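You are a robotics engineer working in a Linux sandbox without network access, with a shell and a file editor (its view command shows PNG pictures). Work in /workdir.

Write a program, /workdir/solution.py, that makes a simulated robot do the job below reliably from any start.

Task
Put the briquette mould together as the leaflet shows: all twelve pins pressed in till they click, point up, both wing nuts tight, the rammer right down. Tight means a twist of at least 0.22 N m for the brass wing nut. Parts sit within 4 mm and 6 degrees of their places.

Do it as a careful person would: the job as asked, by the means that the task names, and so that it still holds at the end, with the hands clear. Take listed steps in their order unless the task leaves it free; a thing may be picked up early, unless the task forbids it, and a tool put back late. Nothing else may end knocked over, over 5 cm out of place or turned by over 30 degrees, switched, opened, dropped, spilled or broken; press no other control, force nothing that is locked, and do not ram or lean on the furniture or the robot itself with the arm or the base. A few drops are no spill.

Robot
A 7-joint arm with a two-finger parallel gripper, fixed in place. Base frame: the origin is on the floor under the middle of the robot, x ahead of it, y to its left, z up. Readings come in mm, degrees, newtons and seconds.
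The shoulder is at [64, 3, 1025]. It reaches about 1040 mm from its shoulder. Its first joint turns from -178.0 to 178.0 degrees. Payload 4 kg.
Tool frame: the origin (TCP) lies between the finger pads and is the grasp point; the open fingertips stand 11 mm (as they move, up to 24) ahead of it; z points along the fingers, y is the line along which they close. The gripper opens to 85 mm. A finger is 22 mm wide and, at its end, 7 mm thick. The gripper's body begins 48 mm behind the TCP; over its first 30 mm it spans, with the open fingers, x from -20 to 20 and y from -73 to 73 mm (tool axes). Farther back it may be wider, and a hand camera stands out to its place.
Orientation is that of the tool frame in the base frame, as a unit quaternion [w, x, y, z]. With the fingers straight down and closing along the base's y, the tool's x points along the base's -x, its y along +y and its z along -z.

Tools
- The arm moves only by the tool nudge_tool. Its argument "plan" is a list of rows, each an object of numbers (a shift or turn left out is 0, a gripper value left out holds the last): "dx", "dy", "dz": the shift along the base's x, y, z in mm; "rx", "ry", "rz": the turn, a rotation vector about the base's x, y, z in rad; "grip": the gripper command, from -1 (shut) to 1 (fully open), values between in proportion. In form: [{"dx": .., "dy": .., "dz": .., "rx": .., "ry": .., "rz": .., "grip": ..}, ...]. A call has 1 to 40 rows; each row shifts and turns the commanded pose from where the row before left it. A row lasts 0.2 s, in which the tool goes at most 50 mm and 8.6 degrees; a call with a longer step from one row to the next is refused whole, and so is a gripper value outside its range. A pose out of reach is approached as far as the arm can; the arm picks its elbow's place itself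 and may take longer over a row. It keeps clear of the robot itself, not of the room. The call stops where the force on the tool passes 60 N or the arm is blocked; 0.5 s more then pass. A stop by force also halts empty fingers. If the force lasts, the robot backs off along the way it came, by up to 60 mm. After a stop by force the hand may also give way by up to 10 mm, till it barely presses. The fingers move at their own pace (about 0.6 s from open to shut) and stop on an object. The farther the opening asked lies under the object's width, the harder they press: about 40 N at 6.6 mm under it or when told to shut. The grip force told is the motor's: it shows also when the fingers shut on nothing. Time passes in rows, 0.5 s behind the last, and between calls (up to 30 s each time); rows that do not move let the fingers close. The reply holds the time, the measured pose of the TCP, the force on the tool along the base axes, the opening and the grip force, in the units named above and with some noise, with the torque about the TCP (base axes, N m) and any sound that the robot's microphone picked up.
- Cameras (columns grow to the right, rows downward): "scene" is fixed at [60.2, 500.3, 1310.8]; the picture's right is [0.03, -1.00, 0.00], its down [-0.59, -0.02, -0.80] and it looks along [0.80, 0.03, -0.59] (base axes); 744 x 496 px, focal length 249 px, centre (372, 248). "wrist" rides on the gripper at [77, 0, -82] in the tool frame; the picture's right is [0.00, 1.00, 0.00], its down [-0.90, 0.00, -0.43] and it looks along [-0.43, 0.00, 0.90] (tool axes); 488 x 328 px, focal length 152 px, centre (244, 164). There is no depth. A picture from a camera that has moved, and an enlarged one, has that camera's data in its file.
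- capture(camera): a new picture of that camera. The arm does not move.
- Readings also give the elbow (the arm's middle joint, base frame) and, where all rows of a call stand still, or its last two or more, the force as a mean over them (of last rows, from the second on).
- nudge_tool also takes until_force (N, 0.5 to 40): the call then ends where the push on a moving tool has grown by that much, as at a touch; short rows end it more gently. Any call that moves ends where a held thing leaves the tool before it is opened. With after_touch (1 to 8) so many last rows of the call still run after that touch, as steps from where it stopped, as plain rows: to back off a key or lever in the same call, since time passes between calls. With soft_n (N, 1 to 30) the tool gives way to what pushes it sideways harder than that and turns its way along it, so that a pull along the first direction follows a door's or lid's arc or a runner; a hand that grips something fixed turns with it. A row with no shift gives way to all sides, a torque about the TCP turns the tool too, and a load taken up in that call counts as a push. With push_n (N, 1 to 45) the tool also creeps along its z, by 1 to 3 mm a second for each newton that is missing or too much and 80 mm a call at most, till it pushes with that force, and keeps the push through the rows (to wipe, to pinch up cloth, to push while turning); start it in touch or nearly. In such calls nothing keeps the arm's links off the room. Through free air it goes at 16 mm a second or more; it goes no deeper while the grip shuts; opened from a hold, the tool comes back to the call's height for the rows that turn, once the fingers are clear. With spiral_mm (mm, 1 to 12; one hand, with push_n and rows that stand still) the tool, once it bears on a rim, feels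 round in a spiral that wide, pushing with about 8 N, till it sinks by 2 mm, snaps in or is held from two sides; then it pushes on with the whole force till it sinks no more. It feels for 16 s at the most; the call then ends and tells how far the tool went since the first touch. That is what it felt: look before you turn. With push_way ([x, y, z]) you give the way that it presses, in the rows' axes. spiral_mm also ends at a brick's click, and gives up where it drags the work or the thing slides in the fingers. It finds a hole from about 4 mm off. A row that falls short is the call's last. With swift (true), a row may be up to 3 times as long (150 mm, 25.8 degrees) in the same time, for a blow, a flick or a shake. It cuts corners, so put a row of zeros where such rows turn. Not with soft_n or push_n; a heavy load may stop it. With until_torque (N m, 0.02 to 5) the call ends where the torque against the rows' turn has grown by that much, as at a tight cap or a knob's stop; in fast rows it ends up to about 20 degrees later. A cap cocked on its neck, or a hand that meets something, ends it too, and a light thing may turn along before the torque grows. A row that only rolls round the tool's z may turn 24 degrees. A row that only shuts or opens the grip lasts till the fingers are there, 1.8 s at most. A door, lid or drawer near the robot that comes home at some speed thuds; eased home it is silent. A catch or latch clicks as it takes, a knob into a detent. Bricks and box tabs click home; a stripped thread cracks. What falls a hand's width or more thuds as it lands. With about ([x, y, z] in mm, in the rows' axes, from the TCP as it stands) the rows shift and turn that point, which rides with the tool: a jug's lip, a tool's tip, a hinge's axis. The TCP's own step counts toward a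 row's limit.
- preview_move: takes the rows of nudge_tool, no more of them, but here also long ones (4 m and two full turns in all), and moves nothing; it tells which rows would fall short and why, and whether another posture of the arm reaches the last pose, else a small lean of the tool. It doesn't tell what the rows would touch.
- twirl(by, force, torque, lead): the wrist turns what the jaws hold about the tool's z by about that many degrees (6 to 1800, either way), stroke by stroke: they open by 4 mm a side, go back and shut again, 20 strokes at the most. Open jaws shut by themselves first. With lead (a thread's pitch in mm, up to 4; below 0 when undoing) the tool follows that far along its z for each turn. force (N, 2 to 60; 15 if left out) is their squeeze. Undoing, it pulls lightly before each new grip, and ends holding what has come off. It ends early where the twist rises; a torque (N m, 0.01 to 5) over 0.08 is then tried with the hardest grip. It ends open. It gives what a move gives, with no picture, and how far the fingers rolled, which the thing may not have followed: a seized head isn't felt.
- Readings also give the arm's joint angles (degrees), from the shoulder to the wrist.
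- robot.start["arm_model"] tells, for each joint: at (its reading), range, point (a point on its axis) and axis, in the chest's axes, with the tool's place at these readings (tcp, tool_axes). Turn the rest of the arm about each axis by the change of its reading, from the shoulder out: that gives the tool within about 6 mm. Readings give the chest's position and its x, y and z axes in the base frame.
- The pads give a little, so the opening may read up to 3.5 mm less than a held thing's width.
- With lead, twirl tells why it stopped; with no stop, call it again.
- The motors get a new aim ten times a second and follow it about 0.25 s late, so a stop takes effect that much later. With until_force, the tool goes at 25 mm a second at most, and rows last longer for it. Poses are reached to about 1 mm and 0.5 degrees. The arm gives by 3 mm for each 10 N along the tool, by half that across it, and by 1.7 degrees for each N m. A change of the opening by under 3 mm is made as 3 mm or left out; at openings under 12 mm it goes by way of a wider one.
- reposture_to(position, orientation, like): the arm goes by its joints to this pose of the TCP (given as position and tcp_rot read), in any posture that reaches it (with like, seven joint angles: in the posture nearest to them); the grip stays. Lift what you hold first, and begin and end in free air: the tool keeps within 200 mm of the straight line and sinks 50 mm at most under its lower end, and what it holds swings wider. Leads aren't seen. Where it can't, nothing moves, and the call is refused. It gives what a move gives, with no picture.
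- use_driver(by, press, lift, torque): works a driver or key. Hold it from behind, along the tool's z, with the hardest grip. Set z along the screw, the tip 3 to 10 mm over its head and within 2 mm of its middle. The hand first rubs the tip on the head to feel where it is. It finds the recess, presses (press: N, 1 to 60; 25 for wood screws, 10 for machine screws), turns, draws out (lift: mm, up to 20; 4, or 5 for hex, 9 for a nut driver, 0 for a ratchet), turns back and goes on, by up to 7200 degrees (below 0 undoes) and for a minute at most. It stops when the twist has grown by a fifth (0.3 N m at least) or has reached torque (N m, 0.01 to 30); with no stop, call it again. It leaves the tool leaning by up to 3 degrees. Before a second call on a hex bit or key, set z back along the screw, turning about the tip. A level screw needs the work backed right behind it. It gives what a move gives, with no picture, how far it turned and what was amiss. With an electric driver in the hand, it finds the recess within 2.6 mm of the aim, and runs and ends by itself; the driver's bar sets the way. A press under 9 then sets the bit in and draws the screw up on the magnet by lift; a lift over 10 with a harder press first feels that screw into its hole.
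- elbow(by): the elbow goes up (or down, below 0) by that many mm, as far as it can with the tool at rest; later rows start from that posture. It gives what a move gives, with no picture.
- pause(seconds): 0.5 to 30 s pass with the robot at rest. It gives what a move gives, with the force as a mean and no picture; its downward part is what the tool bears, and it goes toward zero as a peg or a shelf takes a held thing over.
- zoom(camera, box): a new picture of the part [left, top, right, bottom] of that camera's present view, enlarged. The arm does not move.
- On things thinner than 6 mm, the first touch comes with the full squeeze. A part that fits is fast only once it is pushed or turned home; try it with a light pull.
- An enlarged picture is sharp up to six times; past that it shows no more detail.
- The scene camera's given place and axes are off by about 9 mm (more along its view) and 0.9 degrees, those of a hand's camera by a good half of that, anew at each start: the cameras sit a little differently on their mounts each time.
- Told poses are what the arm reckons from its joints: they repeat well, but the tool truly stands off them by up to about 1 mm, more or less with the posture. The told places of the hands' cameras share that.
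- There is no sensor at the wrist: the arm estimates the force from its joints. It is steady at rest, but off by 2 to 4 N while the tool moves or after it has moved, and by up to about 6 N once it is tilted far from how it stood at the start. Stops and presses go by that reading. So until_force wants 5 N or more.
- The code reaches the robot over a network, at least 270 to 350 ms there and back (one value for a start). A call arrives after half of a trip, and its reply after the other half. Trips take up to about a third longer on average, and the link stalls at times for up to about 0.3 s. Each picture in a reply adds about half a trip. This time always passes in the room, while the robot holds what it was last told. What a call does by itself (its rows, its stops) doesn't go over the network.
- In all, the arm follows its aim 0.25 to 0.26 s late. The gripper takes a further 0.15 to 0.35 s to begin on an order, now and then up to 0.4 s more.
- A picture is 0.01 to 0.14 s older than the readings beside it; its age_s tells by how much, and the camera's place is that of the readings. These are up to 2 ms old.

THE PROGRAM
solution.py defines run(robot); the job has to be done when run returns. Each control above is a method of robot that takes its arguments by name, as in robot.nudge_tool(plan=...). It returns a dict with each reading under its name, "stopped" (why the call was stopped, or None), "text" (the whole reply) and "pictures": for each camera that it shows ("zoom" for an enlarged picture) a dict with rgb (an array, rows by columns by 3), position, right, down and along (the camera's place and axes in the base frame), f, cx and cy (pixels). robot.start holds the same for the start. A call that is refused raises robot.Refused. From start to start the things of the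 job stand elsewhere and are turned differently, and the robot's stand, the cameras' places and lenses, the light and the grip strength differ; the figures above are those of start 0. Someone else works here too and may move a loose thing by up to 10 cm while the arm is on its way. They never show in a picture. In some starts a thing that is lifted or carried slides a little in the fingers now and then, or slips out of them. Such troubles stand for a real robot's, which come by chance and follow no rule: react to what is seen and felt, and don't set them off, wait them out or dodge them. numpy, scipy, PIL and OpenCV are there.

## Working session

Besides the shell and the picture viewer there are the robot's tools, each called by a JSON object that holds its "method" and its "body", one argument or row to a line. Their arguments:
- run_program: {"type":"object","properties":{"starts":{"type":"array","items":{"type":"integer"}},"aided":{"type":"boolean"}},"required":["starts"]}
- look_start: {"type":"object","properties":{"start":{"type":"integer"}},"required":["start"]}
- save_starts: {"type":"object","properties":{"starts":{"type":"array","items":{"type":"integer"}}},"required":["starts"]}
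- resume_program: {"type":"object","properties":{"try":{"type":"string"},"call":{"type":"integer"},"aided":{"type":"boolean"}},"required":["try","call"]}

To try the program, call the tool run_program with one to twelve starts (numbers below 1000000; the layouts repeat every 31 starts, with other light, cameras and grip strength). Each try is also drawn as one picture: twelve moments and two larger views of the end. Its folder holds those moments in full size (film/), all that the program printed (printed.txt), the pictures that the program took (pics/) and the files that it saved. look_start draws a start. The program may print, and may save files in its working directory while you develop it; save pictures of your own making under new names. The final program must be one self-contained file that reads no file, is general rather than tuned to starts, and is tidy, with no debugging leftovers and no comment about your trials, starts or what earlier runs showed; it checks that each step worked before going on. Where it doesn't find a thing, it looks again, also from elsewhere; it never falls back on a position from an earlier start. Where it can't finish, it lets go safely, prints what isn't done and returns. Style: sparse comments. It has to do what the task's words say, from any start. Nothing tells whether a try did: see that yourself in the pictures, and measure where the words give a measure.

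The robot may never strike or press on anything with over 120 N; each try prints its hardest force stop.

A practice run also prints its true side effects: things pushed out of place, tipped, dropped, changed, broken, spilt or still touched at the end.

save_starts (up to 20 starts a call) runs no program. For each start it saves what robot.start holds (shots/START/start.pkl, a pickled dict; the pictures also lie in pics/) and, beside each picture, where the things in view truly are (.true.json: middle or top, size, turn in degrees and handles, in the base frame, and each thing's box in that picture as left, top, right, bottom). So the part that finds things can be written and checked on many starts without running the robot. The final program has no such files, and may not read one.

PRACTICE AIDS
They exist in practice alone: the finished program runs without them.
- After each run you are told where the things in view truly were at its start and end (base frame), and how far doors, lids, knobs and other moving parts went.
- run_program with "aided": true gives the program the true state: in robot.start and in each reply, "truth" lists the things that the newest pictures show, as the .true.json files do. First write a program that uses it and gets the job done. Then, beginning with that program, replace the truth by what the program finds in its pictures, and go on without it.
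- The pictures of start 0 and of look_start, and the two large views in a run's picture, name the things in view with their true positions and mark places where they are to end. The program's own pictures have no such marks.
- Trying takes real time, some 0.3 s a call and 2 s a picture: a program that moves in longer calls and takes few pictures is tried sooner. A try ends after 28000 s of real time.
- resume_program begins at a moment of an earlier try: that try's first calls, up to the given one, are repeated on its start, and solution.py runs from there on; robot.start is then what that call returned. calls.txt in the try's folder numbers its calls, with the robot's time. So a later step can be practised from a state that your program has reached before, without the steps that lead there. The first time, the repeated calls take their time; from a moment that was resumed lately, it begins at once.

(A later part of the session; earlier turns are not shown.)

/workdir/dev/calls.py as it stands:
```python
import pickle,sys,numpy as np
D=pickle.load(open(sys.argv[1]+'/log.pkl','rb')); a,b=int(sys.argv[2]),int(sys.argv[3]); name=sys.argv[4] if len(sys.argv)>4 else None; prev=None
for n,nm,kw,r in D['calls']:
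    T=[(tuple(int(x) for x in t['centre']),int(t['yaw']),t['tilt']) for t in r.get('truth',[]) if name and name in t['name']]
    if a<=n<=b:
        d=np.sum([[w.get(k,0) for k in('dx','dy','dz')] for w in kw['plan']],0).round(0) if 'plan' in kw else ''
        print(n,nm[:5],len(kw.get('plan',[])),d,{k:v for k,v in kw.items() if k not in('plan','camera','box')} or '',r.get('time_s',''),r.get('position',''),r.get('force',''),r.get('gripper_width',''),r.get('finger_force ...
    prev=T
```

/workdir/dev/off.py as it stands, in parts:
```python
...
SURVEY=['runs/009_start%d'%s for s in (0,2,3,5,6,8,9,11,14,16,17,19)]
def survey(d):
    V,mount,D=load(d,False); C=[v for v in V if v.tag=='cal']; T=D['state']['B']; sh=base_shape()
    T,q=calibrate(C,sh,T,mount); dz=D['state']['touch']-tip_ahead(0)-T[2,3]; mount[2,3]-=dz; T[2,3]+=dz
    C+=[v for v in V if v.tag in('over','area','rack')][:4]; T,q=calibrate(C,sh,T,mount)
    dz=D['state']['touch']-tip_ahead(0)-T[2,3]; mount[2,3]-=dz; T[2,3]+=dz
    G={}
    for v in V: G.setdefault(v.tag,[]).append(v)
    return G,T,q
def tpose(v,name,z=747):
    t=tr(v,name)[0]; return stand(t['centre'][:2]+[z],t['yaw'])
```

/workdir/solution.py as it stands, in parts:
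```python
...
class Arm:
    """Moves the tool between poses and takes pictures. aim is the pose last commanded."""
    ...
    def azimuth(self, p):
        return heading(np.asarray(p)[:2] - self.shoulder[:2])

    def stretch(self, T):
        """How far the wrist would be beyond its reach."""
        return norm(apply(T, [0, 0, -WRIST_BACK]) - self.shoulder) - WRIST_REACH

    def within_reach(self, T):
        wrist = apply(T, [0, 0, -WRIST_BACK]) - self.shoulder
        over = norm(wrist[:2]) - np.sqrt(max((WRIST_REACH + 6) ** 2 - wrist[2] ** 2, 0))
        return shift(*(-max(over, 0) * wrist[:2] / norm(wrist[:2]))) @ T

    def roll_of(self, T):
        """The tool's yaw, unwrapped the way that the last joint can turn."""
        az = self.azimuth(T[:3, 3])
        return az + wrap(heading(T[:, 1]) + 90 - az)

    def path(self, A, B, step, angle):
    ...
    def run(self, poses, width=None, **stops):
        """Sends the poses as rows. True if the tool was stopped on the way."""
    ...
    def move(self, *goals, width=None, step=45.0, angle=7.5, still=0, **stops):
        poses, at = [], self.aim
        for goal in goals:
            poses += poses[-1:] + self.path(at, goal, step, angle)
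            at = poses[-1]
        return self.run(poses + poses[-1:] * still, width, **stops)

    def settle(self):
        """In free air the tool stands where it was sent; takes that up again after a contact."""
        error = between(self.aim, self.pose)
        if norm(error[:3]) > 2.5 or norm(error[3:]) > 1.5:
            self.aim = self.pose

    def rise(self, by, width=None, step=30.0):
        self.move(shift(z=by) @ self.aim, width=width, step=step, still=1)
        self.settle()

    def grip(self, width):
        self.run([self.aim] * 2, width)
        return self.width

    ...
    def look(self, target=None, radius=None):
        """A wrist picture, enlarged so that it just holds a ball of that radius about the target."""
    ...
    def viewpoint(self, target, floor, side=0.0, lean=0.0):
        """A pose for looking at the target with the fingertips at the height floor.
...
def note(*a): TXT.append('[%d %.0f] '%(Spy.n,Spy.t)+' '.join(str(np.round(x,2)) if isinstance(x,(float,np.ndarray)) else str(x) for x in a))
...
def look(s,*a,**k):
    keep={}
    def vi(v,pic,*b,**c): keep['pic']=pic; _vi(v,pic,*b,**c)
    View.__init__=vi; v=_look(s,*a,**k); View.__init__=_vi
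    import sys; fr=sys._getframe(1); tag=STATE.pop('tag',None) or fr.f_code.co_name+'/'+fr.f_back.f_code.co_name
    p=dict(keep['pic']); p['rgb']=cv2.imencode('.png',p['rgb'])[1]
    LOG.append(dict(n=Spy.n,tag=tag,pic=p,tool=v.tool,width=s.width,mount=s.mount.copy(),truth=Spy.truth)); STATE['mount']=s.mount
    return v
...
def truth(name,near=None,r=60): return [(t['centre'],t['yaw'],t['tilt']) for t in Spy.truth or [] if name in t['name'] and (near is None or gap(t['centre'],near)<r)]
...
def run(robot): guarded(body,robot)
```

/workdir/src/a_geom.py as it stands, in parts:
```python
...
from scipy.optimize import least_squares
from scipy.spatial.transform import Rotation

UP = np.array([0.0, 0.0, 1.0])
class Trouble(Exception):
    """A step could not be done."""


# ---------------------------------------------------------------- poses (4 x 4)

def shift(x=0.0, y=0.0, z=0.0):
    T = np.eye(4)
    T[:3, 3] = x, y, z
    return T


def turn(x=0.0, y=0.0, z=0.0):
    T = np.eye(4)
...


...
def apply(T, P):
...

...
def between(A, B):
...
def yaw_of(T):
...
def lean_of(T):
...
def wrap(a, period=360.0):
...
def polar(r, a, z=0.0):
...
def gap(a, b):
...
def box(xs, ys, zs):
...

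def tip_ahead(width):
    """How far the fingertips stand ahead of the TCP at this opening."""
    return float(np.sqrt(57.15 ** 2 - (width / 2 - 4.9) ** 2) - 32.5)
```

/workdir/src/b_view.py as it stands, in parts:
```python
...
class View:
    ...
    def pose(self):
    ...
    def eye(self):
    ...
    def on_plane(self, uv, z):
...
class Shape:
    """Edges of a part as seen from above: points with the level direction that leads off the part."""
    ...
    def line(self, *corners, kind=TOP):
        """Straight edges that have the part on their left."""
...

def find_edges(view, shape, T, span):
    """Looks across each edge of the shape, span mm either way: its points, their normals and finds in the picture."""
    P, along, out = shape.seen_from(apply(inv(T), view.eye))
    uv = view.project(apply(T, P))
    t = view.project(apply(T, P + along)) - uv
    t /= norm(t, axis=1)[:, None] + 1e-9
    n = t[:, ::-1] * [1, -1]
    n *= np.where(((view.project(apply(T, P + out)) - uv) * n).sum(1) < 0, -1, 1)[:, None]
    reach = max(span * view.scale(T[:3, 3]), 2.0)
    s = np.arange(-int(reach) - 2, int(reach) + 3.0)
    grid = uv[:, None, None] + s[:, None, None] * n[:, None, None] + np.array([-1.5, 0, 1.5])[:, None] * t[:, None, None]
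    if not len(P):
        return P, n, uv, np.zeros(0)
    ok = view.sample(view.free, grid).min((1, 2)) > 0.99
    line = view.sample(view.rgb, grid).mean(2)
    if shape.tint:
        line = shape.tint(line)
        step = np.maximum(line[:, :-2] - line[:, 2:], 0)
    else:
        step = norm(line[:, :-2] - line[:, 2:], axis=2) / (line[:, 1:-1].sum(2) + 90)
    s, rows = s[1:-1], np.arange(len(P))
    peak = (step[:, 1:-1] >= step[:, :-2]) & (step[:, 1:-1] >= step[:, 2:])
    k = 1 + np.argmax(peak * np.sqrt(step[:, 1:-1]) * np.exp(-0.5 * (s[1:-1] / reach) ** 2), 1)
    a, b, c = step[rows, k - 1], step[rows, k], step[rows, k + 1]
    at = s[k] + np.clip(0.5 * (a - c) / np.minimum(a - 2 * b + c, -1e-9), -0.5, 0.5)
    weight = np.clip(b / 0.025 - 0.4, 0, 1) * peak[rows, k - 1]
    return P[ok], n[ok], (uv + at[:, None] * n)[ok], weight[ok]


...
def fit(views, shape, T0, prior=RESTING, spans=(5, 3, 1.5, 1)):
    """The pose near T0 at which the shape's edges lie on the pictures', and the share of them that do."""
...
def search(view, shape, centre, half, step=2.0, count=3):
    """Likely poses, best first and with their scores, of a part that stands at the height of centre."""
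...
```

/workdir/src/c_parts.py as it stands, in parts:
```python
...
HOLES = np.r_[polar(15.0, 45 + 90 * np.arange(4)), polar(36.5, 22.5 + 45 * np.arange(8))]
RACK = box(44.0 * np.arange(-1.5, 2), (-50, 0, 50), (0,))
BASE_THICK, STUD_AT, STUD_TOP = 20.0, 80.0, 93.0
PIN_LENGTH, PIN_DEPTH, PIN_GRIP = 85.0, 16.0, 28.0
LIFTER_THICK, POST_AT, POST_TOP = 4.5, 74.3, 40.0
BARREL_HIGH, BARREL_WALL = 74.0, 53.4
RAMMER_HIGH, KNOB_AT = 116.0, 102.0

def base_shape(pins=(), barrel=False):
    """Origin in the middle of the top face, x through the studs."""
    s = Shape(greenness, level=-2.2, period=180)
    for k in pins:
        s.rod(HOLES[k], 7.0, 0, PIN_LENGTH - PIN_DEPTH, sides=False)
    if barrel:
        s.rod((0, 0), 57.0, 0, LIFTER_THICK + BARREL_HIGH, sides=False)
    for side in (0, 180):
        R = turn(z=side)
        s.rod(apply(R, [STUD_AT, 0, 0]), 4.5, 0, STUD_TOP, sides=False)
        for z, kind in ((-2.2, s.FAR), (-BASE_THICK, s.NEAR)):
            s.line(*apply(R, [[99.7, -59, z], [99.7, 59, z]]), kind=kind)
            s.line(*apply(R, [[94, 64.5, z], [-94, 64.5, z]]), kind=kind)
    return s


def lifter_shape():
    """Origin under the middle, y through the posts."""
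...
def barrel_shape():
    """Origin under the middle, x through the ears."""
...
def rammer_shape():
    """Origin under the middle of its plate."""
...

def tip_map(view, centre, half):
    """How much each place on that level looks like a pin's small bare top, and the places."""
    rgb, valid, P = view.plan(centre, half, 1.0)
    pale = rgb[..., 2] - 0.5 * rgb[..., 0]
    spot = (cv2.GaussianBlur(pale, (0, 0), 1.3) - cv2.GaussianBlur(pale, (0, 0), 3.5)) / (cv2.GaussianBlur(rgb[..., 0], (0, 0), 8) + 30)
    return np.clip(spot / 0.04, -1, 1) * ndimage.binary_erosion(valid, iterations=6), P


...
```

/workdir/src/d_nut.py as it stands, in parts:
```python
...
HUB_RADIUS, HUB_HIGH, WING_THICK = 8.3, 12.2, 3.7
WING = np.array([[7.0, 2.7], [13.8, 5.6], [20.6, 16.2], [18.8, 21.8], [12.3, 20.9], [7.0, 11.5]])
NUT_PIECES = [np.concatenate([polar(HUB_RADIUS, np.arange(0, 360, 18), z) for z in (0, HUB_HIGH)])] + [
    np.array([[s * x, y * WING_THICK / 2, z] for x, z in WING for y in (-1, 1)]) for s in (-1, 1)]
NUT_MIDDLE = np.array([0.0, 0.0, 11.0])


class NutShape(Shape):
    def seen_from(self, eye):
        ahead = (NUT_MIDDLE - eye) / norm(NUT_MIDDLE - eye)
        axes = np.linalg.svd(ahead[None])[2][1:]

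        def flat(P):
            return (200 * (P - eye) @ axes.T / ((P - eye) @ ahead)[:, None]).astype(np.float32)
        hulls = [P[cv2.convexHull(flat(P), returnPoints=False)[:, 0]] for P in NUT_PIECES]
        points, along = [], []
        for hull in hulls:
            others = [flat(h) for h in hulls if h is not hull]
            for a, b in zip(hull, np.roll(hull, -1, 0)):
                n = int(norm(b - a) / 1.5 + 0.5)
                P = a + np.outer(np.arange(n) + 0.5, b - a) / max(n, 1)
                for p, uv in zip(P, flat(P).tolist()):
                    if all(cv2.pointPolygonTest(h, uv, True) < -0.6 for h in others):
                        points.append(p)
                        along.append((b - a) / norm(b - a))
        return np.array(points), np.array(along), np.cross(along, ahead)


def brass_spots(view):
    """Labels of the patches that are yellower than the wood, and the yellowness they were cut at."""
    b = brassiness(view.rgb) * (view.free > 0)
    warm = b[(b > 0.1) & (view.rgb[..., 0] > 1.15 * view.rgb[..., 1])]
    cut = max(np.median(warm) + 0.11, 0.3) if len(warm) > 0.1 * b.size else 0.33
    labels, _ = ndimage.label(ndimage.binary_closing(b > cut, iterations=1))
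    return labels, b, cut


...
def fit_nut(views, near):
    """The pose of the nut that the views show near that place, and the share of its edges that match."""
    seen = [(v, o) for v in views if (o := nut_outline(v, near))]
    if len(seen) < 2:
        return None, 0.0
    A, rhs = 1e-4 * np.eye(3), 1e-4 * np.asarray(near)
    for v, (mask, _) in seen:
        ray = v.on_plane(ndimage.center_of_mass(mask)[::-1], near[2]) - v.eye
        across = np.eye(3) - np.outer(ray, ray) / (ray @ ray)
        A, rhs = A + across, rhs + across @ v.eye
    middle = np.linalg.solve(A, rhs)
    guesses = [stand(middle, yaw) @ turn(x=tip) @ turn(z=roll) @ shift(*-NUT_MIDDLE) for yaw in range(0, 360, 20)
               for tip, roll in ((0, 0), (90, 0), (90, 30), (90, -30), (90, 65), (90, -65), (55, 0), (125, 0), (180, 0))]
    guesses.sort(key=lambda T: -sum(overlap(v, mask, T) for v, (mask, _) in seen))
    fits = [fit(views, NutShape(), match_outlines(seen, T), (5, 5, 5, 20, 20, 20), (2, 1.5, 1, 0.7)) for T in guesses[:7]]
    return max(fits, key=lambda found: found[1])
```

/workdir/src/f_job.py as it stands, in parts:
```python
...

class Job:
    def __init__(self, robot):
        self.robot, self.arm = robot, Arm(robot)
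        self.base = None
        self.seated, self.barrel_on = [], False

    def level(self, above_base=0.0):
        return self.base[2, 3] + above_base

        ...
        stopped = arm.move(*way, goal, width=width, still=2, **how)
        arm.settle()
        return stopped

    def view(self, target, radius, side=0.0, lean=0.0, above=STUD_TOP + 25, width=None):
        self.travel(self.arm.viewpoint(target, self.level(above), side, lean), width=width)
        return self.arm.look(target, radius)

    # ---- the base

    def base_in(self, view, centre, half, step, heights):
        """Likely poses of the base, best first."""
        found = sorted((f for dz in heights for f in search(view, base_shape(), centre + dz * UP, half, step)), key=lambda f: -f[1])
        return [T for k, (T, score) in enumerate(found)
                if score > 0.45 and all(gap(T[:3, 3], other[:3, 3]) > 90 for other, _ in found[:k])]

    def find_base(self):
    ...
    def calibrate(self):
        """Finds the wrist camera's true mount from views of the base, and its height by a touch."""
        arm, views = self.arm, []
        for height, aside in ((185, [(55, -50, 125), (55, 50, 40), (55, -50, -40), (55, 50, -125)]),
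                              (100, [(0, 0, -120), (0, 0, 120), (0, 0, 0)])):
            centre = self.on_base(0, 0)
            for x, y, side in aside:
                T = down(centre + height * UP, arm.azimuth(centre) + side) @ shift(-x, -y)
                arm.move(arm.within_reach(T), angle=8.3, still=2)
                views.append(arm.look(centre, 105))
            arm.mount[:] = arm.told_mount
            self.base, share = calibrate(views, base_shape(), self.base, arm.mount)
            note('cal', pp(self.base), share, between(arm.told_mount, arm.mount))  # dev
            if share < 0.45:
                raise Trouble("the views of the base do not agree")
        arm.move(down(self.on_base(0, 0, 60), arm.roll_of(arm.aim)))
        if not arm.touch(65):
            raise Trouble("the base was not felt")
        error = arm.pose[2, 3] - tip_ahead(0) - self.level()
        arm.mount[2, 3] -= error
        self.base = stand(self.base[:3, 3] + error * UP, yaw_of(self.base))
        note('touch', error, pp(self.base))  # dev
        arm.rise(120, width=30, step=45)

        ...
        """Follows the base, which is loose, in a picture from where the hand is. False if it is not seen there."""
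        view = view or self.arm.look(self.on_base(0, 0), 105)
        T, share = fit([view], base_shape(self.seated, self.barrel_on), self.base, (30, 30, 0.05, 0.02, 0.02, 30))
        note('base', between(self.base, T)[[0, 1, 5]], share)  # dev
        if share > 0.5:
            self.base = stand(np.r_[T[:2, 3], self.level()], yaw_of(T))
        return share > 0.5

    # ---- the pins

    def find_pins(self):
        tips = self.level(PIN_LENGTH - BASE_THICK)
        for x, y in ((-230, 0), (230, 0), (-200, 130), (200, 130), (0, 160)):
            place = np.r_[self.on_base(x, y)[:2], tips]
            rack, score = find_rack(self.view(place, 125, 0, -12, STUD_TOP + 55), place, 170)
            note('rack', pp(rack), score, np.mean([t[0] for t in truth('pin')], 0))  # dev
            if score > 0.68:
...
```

View /tmp/a.png

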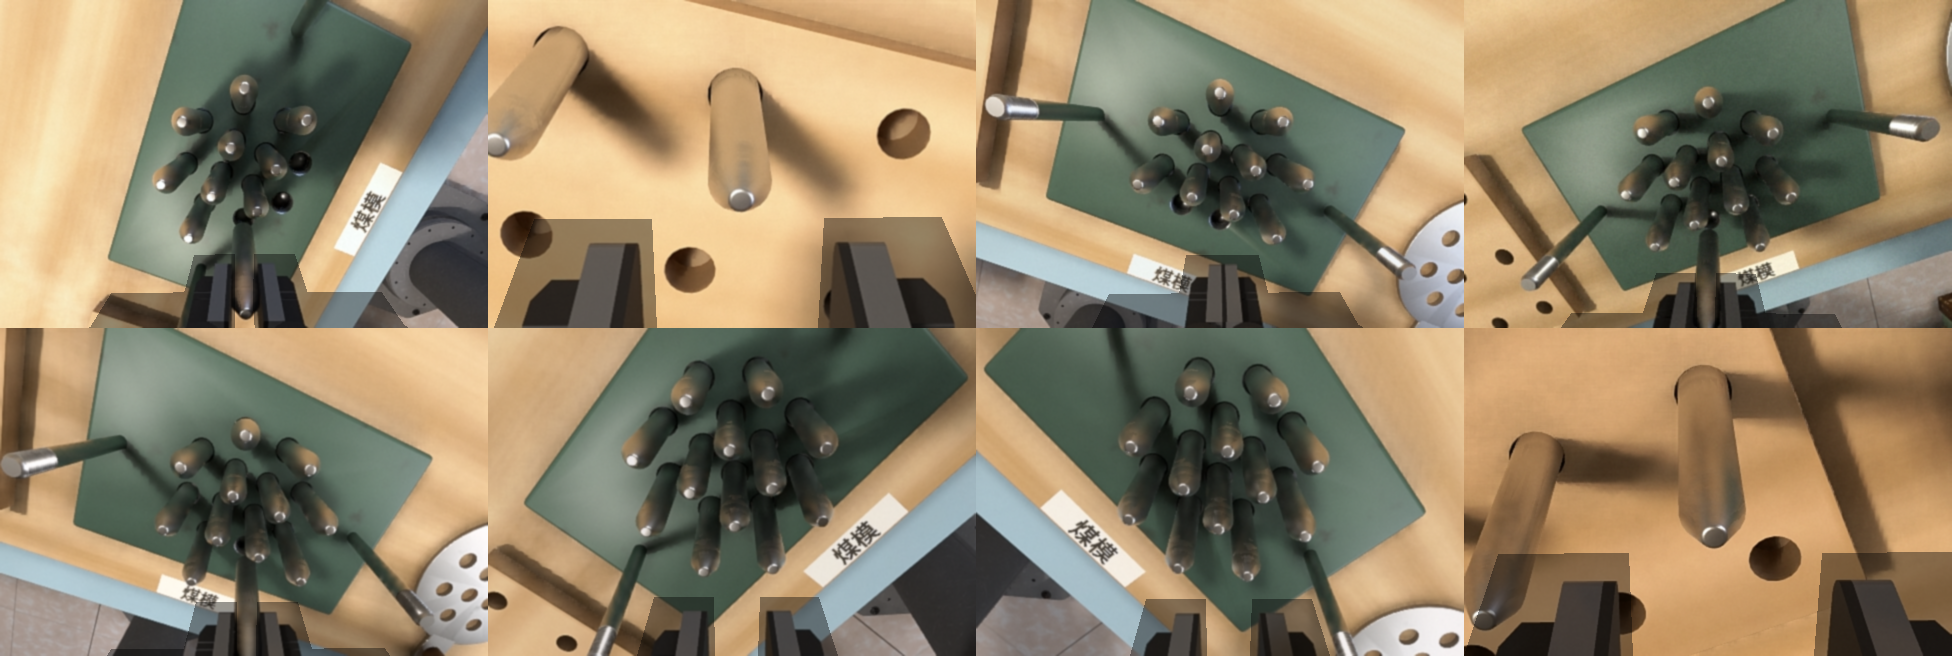

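```bash
cd /workdir
python - <<'EOF'
s=open('src/b_view.py').read()
s=s.replace('''def find_edges(''','''class Solid:
    """A part made of convex pieces, known by its outline from wherever it is seen."""
    tint = None

    def __init__(self, pieces):
        self.pieces, self.middle = pieces, np.concatenate(pieces).mean(0)

    def seen_from(self, eye):
        ahead = (self.middle - eye) / norm(self.middle - eye)
        axes = np.linalg.svd(ahead[None])[2][1:]

        def flat(P):
            return (200 * (P - eye) @ axes.T / ((P - eye) @ ahead)[:, None]).astype(np.float32)
        hulls = [P[cv2.convexHull(flat(P), returnPoints=False)[:, 0]] for P in self.pieces]
        points, along = [], []
        for hull in hulls:
            others = [flat(h) for h in hulls if h is not hull]
            for a, b in zip(hull, np.roll(hull, -1, 0)):
                n = int(norm(b - a) / 1.5 + 0.5)
                P = a + np.outer(np.arange(n) + 0.5, b - a) / max(n, 1)
                for p, uv in zip(P, flat(P).tolist() if n else ()):
                    if all(cv2.pointPolygonTest(h, uv, True) < -0.6 for h in others):
                        points.append(p)
                        along.append((b - a) / norm(b - a))
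        return np.array(points), np.array(along), np.cross(along, ahead)


def find_edges(''')
open('src/b_view.py','w').write(s)
s=open('src/d_nut.py').read()
a=s.index("class NutShape"); b=s.index("def brass_spots")
s=s[:a]+s[b:]
s=s.replace("NutShape()","Solid(NUT_PIECES)")
s=s.replace("np.concatenate([polar(HUB_RADIUS, np.arange(0, 360, 18), z) for z in (0, HUB_HIGH)])","drum(HUB_RADIUS, 0, HUB_HIGH)")
open('src/d_nut.py','w').write(s)
s=open('src/a_geom.py').read()
s=s.replace('''def tip_ahead(''','''def drum(r, z0, z1, at=(0, 0)):
    return np.concatenate([polar(r, np.arange(0, 360, 18), z) for z in (z0, z1)]) + np.r_[at[:2], 0]


def tip_ahead(''')
open('src/a_geom.py','w').write(s)
s=open('src/c_parts.py').read()
s=s.replace('''

def base_shape(''','''
# The room that each part takes up, as convex pieces.
BULK = {
    "board": [box((-450, 450), (-170, 170), (0,))],
    "rack": [box((-90, 90), (-72, 72), (-70,))],
    "base": [box((-100, 100), (-65, 65), (0,))] + [drum(4, 0, STUD_TOP, (x, 0)) for x in (-STUD_AT, STUD_AT)],
    "pin": [np.r_[drum(6, 0, PIN_LENGTH - 10), drum(2.25, PIN_LENGTH, PIN_LENGTH)[:20]]],
    "lifter": [drum(59, 0, LIFTER_THICK), box((-13, 13), (-86, -70, 70, 86), (0, LIFTER_THICK))]
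    + [drum(7.5, 0, POST_TOP, (0, y)) for y in (-POST_AT, POST_AT)],
    "barrel": [drum(55, 0, BARREL_HIGH)] + [box((56 * s, 75 * s, 93 * s), (-14, 14), (71, BARREL_HIGH)) for s in (-1, 1)],
    "rammer": [drum(50, 0, 10.5), drum(17, 90, RAMMER_HIGH)],
}


def warmth(rgb):
    return (rgb[..., 0] - rgb[..., 2]) / (rgb[..., 0] + rgb[..., 2] + 60)


def board_shape():
    """Origin in the middle of the top face, x along it."""
    s = Shape(warmth)
    for z, kind in ((0, s.FAR), (-BOARD_THICK, s.NEAR)):
        s.line(*box((450,), (-170, 170), (z,)), *box((-450,), (170, -170), (z,)), np.array([450, -170, z]), kind=kind)
    return s


def base_shape(''',1)
s=s.replace("BASE_THICK, STUD_AT, STUD_TOP = 20.0, 80.0, 93.0","BOARD_THICK, BASE_THICK, STUD_AT, STUD_TOP = 12.0, 20.0, 80.0, 93.0")
s=s.replace('''def tip_map(''','''def lying_pin_shape():
    """Origin under the middle, x toward the point."""
    s = Shape(level=6.0)
    s.line(*np.c_[[-42.5, 32.5, 42.5, 42.5, 32.5, -42.5, -42.5], [-6, -6, -2.25, 2.25, 6, 6, -6], [6.0] * 7])
    return s


def tip_map(''')
open('src/c_parts.py','w').write(s)
s=open('src/d_nut.py').read()
s=s.replace("NUT_MIDDLE = np.array([0.0, 0.0, 11.0])\n","NUT_MIDDLE = np.array([0.0, 0.0, 11.0])\nBULK[\"nut\"] = NUT_PIECES\n")
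open('src/d_nut.py','w').write(s)
EOF
cat > src/d_room.py <<'EOF'
# ---------------------------------------------------------------- keeping clear

def finger_points(width):
    tip, w = tip_ahead(width), width / 2
    P = np.r_[box(np.linspace(-11, 11, 5), (w, w + 7), tip - np.array([0, 5, 11, 18, 27, 37])),
              box((-7.5, 0, 7.5), (w + 13.5,), tip - np.array([5, 12, 22, 32])),
              box((-14, -5, 5, 14), (w + 8, w + 16, w + 24), (tip - 42,)),
              box((-20, -10, 0, 10, 20), (w + 8, w + 16, w + 24, w + 32), (tip - 51,))]
    return np.r_[P, P * [1, -1, 1]]


def body_points(width):
    links = box((-15, 15), np.outer((-1, 1), (width / 2 + 32, width / 4 + 47, 64)).ravel(), (-48, -64))
    return np.concatenate([links, drum(40, -66, -90), drum(45, -115, -140), drum(48, -170, -200), drum(48, -250, -320),
                           box((55, 75, 96), (-22, 0, 22), (-112, -90, -70))])


class Relief:
    """The height of everything known on the table, as two maps: a close one and one with room to spare."""
    CELL = 1.5

    def __init__(self, centre, table, pieces):
        self.corner = np.asarray(centre[:2]) - 750
        self.close = np.full((1000, 1000), table, np.float32)
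        for P in sorted(pieces, key=lambda P: P[:, 2].max()):
            hull = cv2.convexHull(np.rint((P[:, :2] - self.corner) / self.CELL * 16).astype(np.int32))
            cv2.fillConvexPoly(self.close, hull, float(P[:, 2].max()), shift=4)
        self.roomy = cv2.dilate(self.close, cv2.getStructuringElement(cv2.MORPH_ELLIPSE, (17, 17)))
        self.close = cv2.dilate(self.close, cv2.getStructuringElement(cv2.MORPH_CROSS, (3, 3)))

    def height(self, P, roomy=False):
        k = np.clip(np.rint((P[..., :2] - self.corner) / self.CELL).astype(int), 0, 999)
        return (self.roomy if roomy else self.close)[k[..., 1], k[..., 0]]

    def above(self, P, roomy=False):
        return (P[..., 2] - self.height(P, roomy)).min(-1)

    def clearance(self, T, *widths):
        """How far the hand stays above things at this pose, at each of these openings."""
        fingers = np.concatenate([finger_points(w) for w in widths])
        return min(self.above(apply(T, fingers)), self.above(apply(T, body_points(max(widths))), True) - 4)


class Grasp:
    """A pose of the tool, the width that it shuts on, the opening it comes with, and its cost."""

    def __init__(self, tool, width, opening, cost=0.0):
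        self.tool, self.width, self.opening, self.cost = tool, width, opening, cost


def tilt_of(tool):
    return 180 - lean_of(tool)


def tools_across(axis, tilts):
    """The orientations that close along the axis, leaning by each tilt, with the camera on the upper side."""
    for y in (axis / norm(axis), -axis / norm(axis)):
        z = y * y[2] - UP
        T = np.eye(4)
        T[:3, :3] = np.c_[np.cross(y, z) / norm(z), y, z / norm(z)]
        for tilt in tilts:
            yield T @ turn(y=tilt)


def skin(pieces, spacing=1.2):
    """Points spread over the edges of convex pieces."""
    points = []
    for P in pieces:
        hull = ConvexHull(P)
        for face, others, plane in zip(hull.simplices, hull.neighbors, hull.equations):
            for k, other in enumerate(others):
                if plane[:3] @ hull.equations[other, :3] < 0.999:
                    a, b = P[np.delete(face, k)]
                    points.append(np.linspace(a, b, int(norm(b - a) / spacing) + 2))
    points = np.concatenate(points)
    return points[np.unique(np.rint(points / spacing), axis=0, return_index=True)[1]]


def pinches(points, centre, axis, width, relief, tilts):
    """Grasps of a small part, given by points on it, that close along the axis about centre.

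    A grasp costs less the deeper both contacts lie in the pads."""
    opening, tip = max(width + 9, 16), tip_ahead(width)
    fingers = np.r_[finger_points(width), finger_points(opening)]
    offsets = box(np.arange(-12, 13, 2.0), (0,), np.arange(0, 17, 1.0))
    found = []
    for R in tools_across(axis, tilts):
        Q = (points - centre) @ R[:3, :3]
        depth = np.minimum(11 - abs(Q[:, 0] + offsets[:, :1]), offsets[:, 2:] - Q[:, 2])
        side = Q[:, 1]
        hold = np.minimum(*(np.max(depth, 1, where=(s * side > width / 2 - 1.0), initial=-9) for s in (-1, 1)))
        foul = np.max(depth, 1, where=abs(side) > width / 2 + 1.5, initial=-9)
        at = centre - (offsets * [1, 0, -1] + tip * UP) @ R[:3, :3].T
        room = relief.above(at[:, None] + apply(R, fingers))
        worth = np.where((foul < -1.2) & (room > 0.4), np.minimum(hold, 7) + 0.3 * np.minimum(room, 3), -9)
        k = worth.argmax()
        if worth[k] > 1.8:
            found.append(Grasp(shift(*at[k]) @ R, width, opening, -worth[k]))
    return found


EOF
sed -i 's/^from scipy.spatial.transform import Rotation/from scipy.spatial import ConvexHull\nfrom scipy.spatial.transform import Rotation/; /least_squares/d' src/a_geom.py
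python - <<'EOF'
s=open('/workdir/src/f_job.py').read()
a=s.index("class Job:"); b=s.index("    # ---- the base"); c=s.index("    # ---- the pins")
head='''class Bench:
    """What is known of the table, and the moves that every step uses. things: name -> pose."""

    def __init__(self, robot):
        self.robot, self.arm = robot, Arm(robot)
        self.things = {}
        self.seated, self.fitted = [], set()
        self.held = None

    @property
    def base(self):
        return self.things["base"]

    def level(self, above_base=0.0):
        return self.base[2, 3] + above_base

    def on_base(self, x, y, z=0.0):
        return apply(self.base, [x, y, z])

    def bulk(self, name, T=None):
        return [apply(self.things[name] if T is None else T, P) for P in BULK[name.split()[0]]]

    def relief(self, without=None, extra=()):
        pieces = [P for name in self.things if name != without for P in self.bulk(name)]
        pieces += [self.bulk("pin", self.base @ shift(*HOLES[k] - PIN_DEPTH * UP))[0] for k in self.seated]
        return Relief(self.base[:3, 3], self.level(-BASE_THICK - BOARD_THICK), pieces + list(extra))

    def travel(self, goal, width=None):
        """Takes the empty hand up, over everything on the table, and down to the goal."""
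        arm = self.arm
        z = self.level(STUD_TOP + 42)
        way = [shift(z=z - T[2, 3]) @ T for T in (arm.aim, goal) if T[2, 3] < z - 1]
        if arm.move(*way, goal, width=width, still=2):
            arm.rise(30)
            raise Trouble("the hand was stopped on its way")
        arm.settle()

    def view(self, target, radius, side=0.0, lean=0.0, above=STUD_TOP + 25, width=None):
        self.travel(self.arm.viewpoint(target, self.level(above), side, lean), width)
        return self.arm.look(target, radius)

    def low_way(self, goal, vias, relief, points):
        """Poses from here by the vias to above the goal, at each place just high enough for those tool points."""
        arm = self.arm
        stops = np.array([arm.aim[:3, 3], *vias, goal[:3, 3]])
        along = np.r_[0, np.cumsum(gap(stops[1:], stops[:-1]) + 1e-3)]
        poses = [arm.aim] + arm.path(arm.aim, goal, 8 * max(norm(stops[-1] - stops[0]), 1) / max(along[-1], 8), 3.0)
        s = np.linspace(0, along[-1], len(poses))
        places = np.c_[np.interp(s, along, stops[:, 0]), np.interp(s, along, stops[:, 1]), np.zeros(len(s))]
        poses = [shift(*(p - T[:3, 3])) @ T for p, T in zip(places, poses)]
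        need = np.array([16 - relief.above(apply(T, points), True) for T in poses])
        z = (need - 1.5 * np.maximum(abs(s[:, None] - s) - 12, 0)).max(1)
        z[0], z[-1] = max(z[0], stops[0, 2]), max(z[-1], stops[-1, 2])
        z = np.minimum(np.maximum.accumulate(z), np.maximum.accumulate(z[::-1])[::-1])
        return [shift(z=h) @ T for h, T in zip(z, poses)], z.mean() + 0.05 * along[-1]

    def carry(self, goal, routes=((),)):
        """Takes the held part to that pose of it, by the lowest route. Raises Dropped if it gets lost."""
        arm, (name, held) = self.arm, self.held
        goal = goal @ inv(held)
        points = np.concatenate([finger_points(arm.width), body_points(arm.width), *self.bulk(name, held)])
        relief = self.relief()
        way = min((self.low_way(goal, vias, relief, points) for vias in routes), key=lambda w: w[1])[0]
        rows = arm.path(arm.aim, way[0], 25, 7) + [way[0]]
        for T, after in zip(way[1:], way[2:]):
            d = between(rows[-1], after)
            if norm(d[:3]) > 30 or norm(d[3:]) > 7:
                rows += arm.path(rows[-1], arm.within_reach(T), 40, 8)
        rows += arm.path(rows[-1], arm.within_reach(way[-1]), 40, 8)
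        stopped = arm.run(rows + rows[-1:] + arm.path(rows[-1], goal, 25, 7) + [goal] * 2)
        self.check_hold()
        if stopped:
            raise Trouble(f"the {name} met something on its way")
        arm.settle()

    def check_hold(self):
        arm = self.arm
        if "left the tool" in (arm.reply["stopped"] or "") or arm.width < min(self.held_width - 4, 0.6 * self.held_width):
            name, held = self.held
            self.held = None
            self.lost_at[name.split()[0]] = (arm.pose @ held)[:3, 3]
            note('DROP', name, arm.pose[:3, 3], arm.reply['stopped'], truth(name.split()[0], arm.pose[:3, 3], 200))  # dev
            raise Dropped(f"the {name} slipped from the fingers")

    def can_reach(self, tool, rise=0.0):
        arm = self.arm
        return (max(arm.stretch(tool), arm.stretch(shift(z=rise) @ tool)) < 0 and tool[2, 0] > -0.2 and tilt_of(tool) < 68
                and abs(arm.roll_of(tool) - arm.azimuth(tool[:3, 3])) < 150)

    def choose(self, name, grasps, goals, rise=(30, 30), own=(), room=1.0):
        """The cheapest grasp with which the hand can take the part and set it at one of the goals, and that goal."""
        arm, relief, best = self.arm, self.relief(name), (None, None, np.inf)
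        start = self.relief(name, own) if len(own) else relief

        def strain(tool):
            return 0.02 * tilt_of(tool) + 0.004 * abs(arm.roll_of(tool) - arm.azimuth(tool[:3, 3]))
        for g in sorted(grasps, key=lambda g: g.cost + strain(g.tool)):
            if g.cost + strain(g.tool) > best[2]:
                break
            if not self.can_reach(g.tool, rise[0]) or min(start.clearance(g.tool, g.width, g.opening),
                                                          start.clearance(g.tool @ shift(z=-15), g.opening)) < 0.3:
                continue
            relative = inv(self.things[name]) @ g.tool
            for goal in goals:
                tool = goal @ relative
                cost = g.cost + strain(g.tool) + strain(tool)
                if cost < best[2] and self.can_reach(tool, rise[1]) and relief.clearance(tool, g.width, g.width + 8) > room:
                    best = g, goal, cost
        return best

    def free_spot(self, name, radius):
        """The place on the board nearest to the robot with that much room around it, and room for the hand before it."""
        relief, board = self.relief(name), self.things["board"]
        spots = apply(board, box(np.arange(-440, 441, 10), np.arange(-170 + max(radius + 8, 62), 120, 10), (0,)))
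        disc = np.concatenate([polar(r, np.arange(0, 360, 10)) for r in np.arange(radius, 0, -12)])
        flat = abs(relief.height(spots[:, None] + disc) - board[2, 3]).max(1) < 1
        toward = self.arm.shoulder - spots
        toward *= [1, 1, 0] / norm(toward[:, :2], axis=1)[:, None]
        before = spots[:, None, None] + np.arange(0, 161, 20)[:, None, None] * toward[:, None, None] + polar(35, np.arange(0, 360, 30))
        flat &= relief.height(before, True).max((1, 2)) < board[2, 3] + 30
        if not flat.any():
            raise Trouble("no free place on the board")
        return min(spots[flat], key=lambda p: gap(p, self.arm.shoulder))

    def take(self, name, grasp):
        """Shuts the fingers on the part and lifts it a little. False if they did not get it."""
        arm, before = self.arm, grasp.tool @ shift(z=-35)
        self.travel(before, grasp.opening)
        near = shift(*-between(arm.aim, arm.pose)[:3]) @ grasp.tool
        arm.move(near, step=5, still=1, until_force=12)
        off = between(grasp.tool, arm.pose)
        width = arm.grip(0) if norm(off[:3]) < 3 else -9
        note('take', name, off, 'tilt', tilt_of(grasp.tool), 'width', grasp.width, width, arm.reply['force'], truth(name.split()[0], self.things[name][:3, 3]))  # dev
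        if not max(grasp.width - 5, 0.5) < width < grasp.width + 4:
            arm.grip(grasp.opening)
            arm.move(before)
            arm.settle()
            return False
        self.held, self.held_width = (name, inv(arm.pose) @ self.things.pop(name)), width
        arm.move(shift(z=14) @ arm.aim, step=8, still=1)
        self.check_hold()
        arm.settle()
        return True

    def lower(self, goal, force=8.0, beyond=6.0):
        """Lowers the held part onto that pose till it bears. Returns how far above it the part stopped."""
        arm, tool = self.arm, goal @ inv(self.held[1])
        error = between(arm.aim, arm.pose)
        tool = shift(-error[0], -error[1]) @ tool
        arm.move(shift(z=arm.aim[2, 3] - tool[2, 3] - 2) @ tool, step=10, angle=3)
        arm.move(shift(z=-beyond) @ tool, step=5, until_force=force)
        self.check_hold()
        return arm.pose[2, 3] - tool[2, 3]

    def release(self, by=9.0, back=35.0):
        """Opens the fingers a little and draws them back along themselves."""
        arm, (name, held) = self.arm, self.held
        self.things[name], self.held = arm.pose @ held, None
        arm.grip(max(arm.width + by, 14))
        arm.move(arm.aim @ shift(z=-back), step=15, still=1)
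        arm.settle()

    def set_down(self, goal):
        self.carry(shift(z=22) @ goal)
        left = self.lower(goal, 6.0, 3.0)
        note('set', self.held[0], left, self.arm.width, truth(self.held[0].split()[0], goal[:3, 3]))  # dev
        self.release()

'''
base=s[b:c].replace("self.base = ",'self.things["base"] = ').replace("self.base, share = ",'self.things["base"], share = ').replace("self.barrel_on",'"barrel" in self.fitted')
head=head.replace("        self.held = None\n\n    @property","        self.held, self.held_width, self.lost_at = None, 0.0, {}\n\n    @property")
open('/workdir/src/f_bench.py','w').write(s[:a]+head+base.rstrip()+"\n\n\n")
open('/workdir/dev/old_job.py','w').write(s)
import os; os.remove('/workdir/src/f_job.py')
s=open('/workdir/src/a_geom.py').read()
s=s.replace('''    """A step could not be done."""
''','''    """A step could not be done."""


class Dropped(Trouble):
    """The held part left the fingers."""
''')
open('/workdir/src/a_geom.py','w').write(s)
EOF
cat > /tmp/t1.py <<'EOF'
exec(open('/workdir/dev/off.py').read())
import time
for d in SURVEY:
    G,B,q=survey(d); o=[d[9:]]
    T,q=fit(G['area']+G['over'],board_shape(),B@shift(8,66,-20)@turn(z=1),(30,30,.05,.02,.02,30),(20,10,5,3,2)); o+=[between(B@shift(0,60,-20),T)[[0,1,5]].round(1),round(q,2)]
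    for nm,sh,vs in (('lifter',lifter_shape(),G['area'][1:2]),('barrel',barrel_shape(),G['area'][1:]),('rammer',rammer_shape(),G['rammer'][:1]+G['area'][:1])):
        T0=tpose(G[nm][0],nm)
        for v in vs:
            F=search(v,sh,np.r_[v.on_plane(np.array([244,164]),747)[:2],746.5],280); o+=[nm[0]+':'+','.join('%.2f%s'%(s,'*%d/%d'%(gap(T[:3,3],T0[:3,3]),wrap(yaw_of(T)-yaw_of(T0),sh.period)) if gap(T[:3,3],T0[:3,3])<20 else '') for T,s in F[:2])]
    print(*o)
EOF
python /tmp/t1.py
```

```text
start0 [-0.6 -0.3 -0. ] 0.92 l:0.82*0/0,0.24 b:0.25*4/1,0.15 b:0.24*2/-4,0.14 r:0.65*1/-2,0.32 r:0.62,0.58*1/-2
start2 [-0.6 -0.3  0.1] 0.98 l:0.83*0/0,0.21 b:0.18*3/0,0.14 b:0.14,0.12*4/0 r:0.69*0/0,0.28 r:0.82*0/0,0.64
start3 [-0.  -0.1 -0. ] 0.88 l:0.78*1/0,0.26 b:0.19*4/2,0.14 b:0.20*2/-2,0.14 r:0.65*0/1,0.26 r:0.79*1/1,0.61
start5 [-0.7 -0.3  0.1] 0.97 l:0.82*0/0,0.26 b:0.16*7/4,0.15 b:0.15,0.13 r:0.72*0/2,0.29 r:0.83*0/2,0.63
start6 [ 0.  -0.5  0. ] 0.98 l:0.74*0/-2,0.28 b:0.22*1/1,0.16 b:0.19*6/-4,0.15 r:0.69*1/-1,0.25 r:0.71*1/-1,0.51
start8 [-0.2 -0.5 -0. ] 0.9 l:0.74*0/1,0.24 b:0.15*4/-2,0.12 b:0.25*5/-2,0.14 r:0.69*0/1,0.27 r:0.79*0/1,0.56
start9 [-0.4 -0.2  0.1] 0.83 l:0.81*1/0,0.23 b:0.22*1/0,0.17 b:0.20*6/0,0.14 r:0.63*0/1,0.25 r:0.65*1/1,0.64
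start11 [-0.5 -0.   0. ] 0.95 l:0.75*0/1,0.23 b:0.15,0.14 b:0.11,0.11 r:0.69*1/-1,0.28 r:0.63*0/-1,0.63
start14 [-0.7 -0.3  0.1] 0.86 l:0.70*0/-1,0.23 b:0.22*2/0,0.15 b:0.20*2/0,0.14 r:0.66*2/-1,0.29 r:0.80*0/-1,0.39
start16 [-0.2  0.2 -0. ] 0.9 l:0.84*1/0,0.24 b:0.18*3/0,0.16 b:0.14,0.12 r:0.69*0/0,0.21 r:0.62,0.40
start17 [-0.4 -0.5  0. ] 0.92 l:0.82*1/0,0.25 b:0.20*7/5,0.14 b:0.20*1/0,0.14 r:0.70*0/2,0.28 r:0.75*0/2,0.58
start19 [ 0.  -0.1 -0. ] 0.91 l:0.79*1/0,0.24 b:0.29*2/0,0.14 b:0.33*4/0,0.14 r:0.66*7/1,0.30 r:0.63,0.36
```

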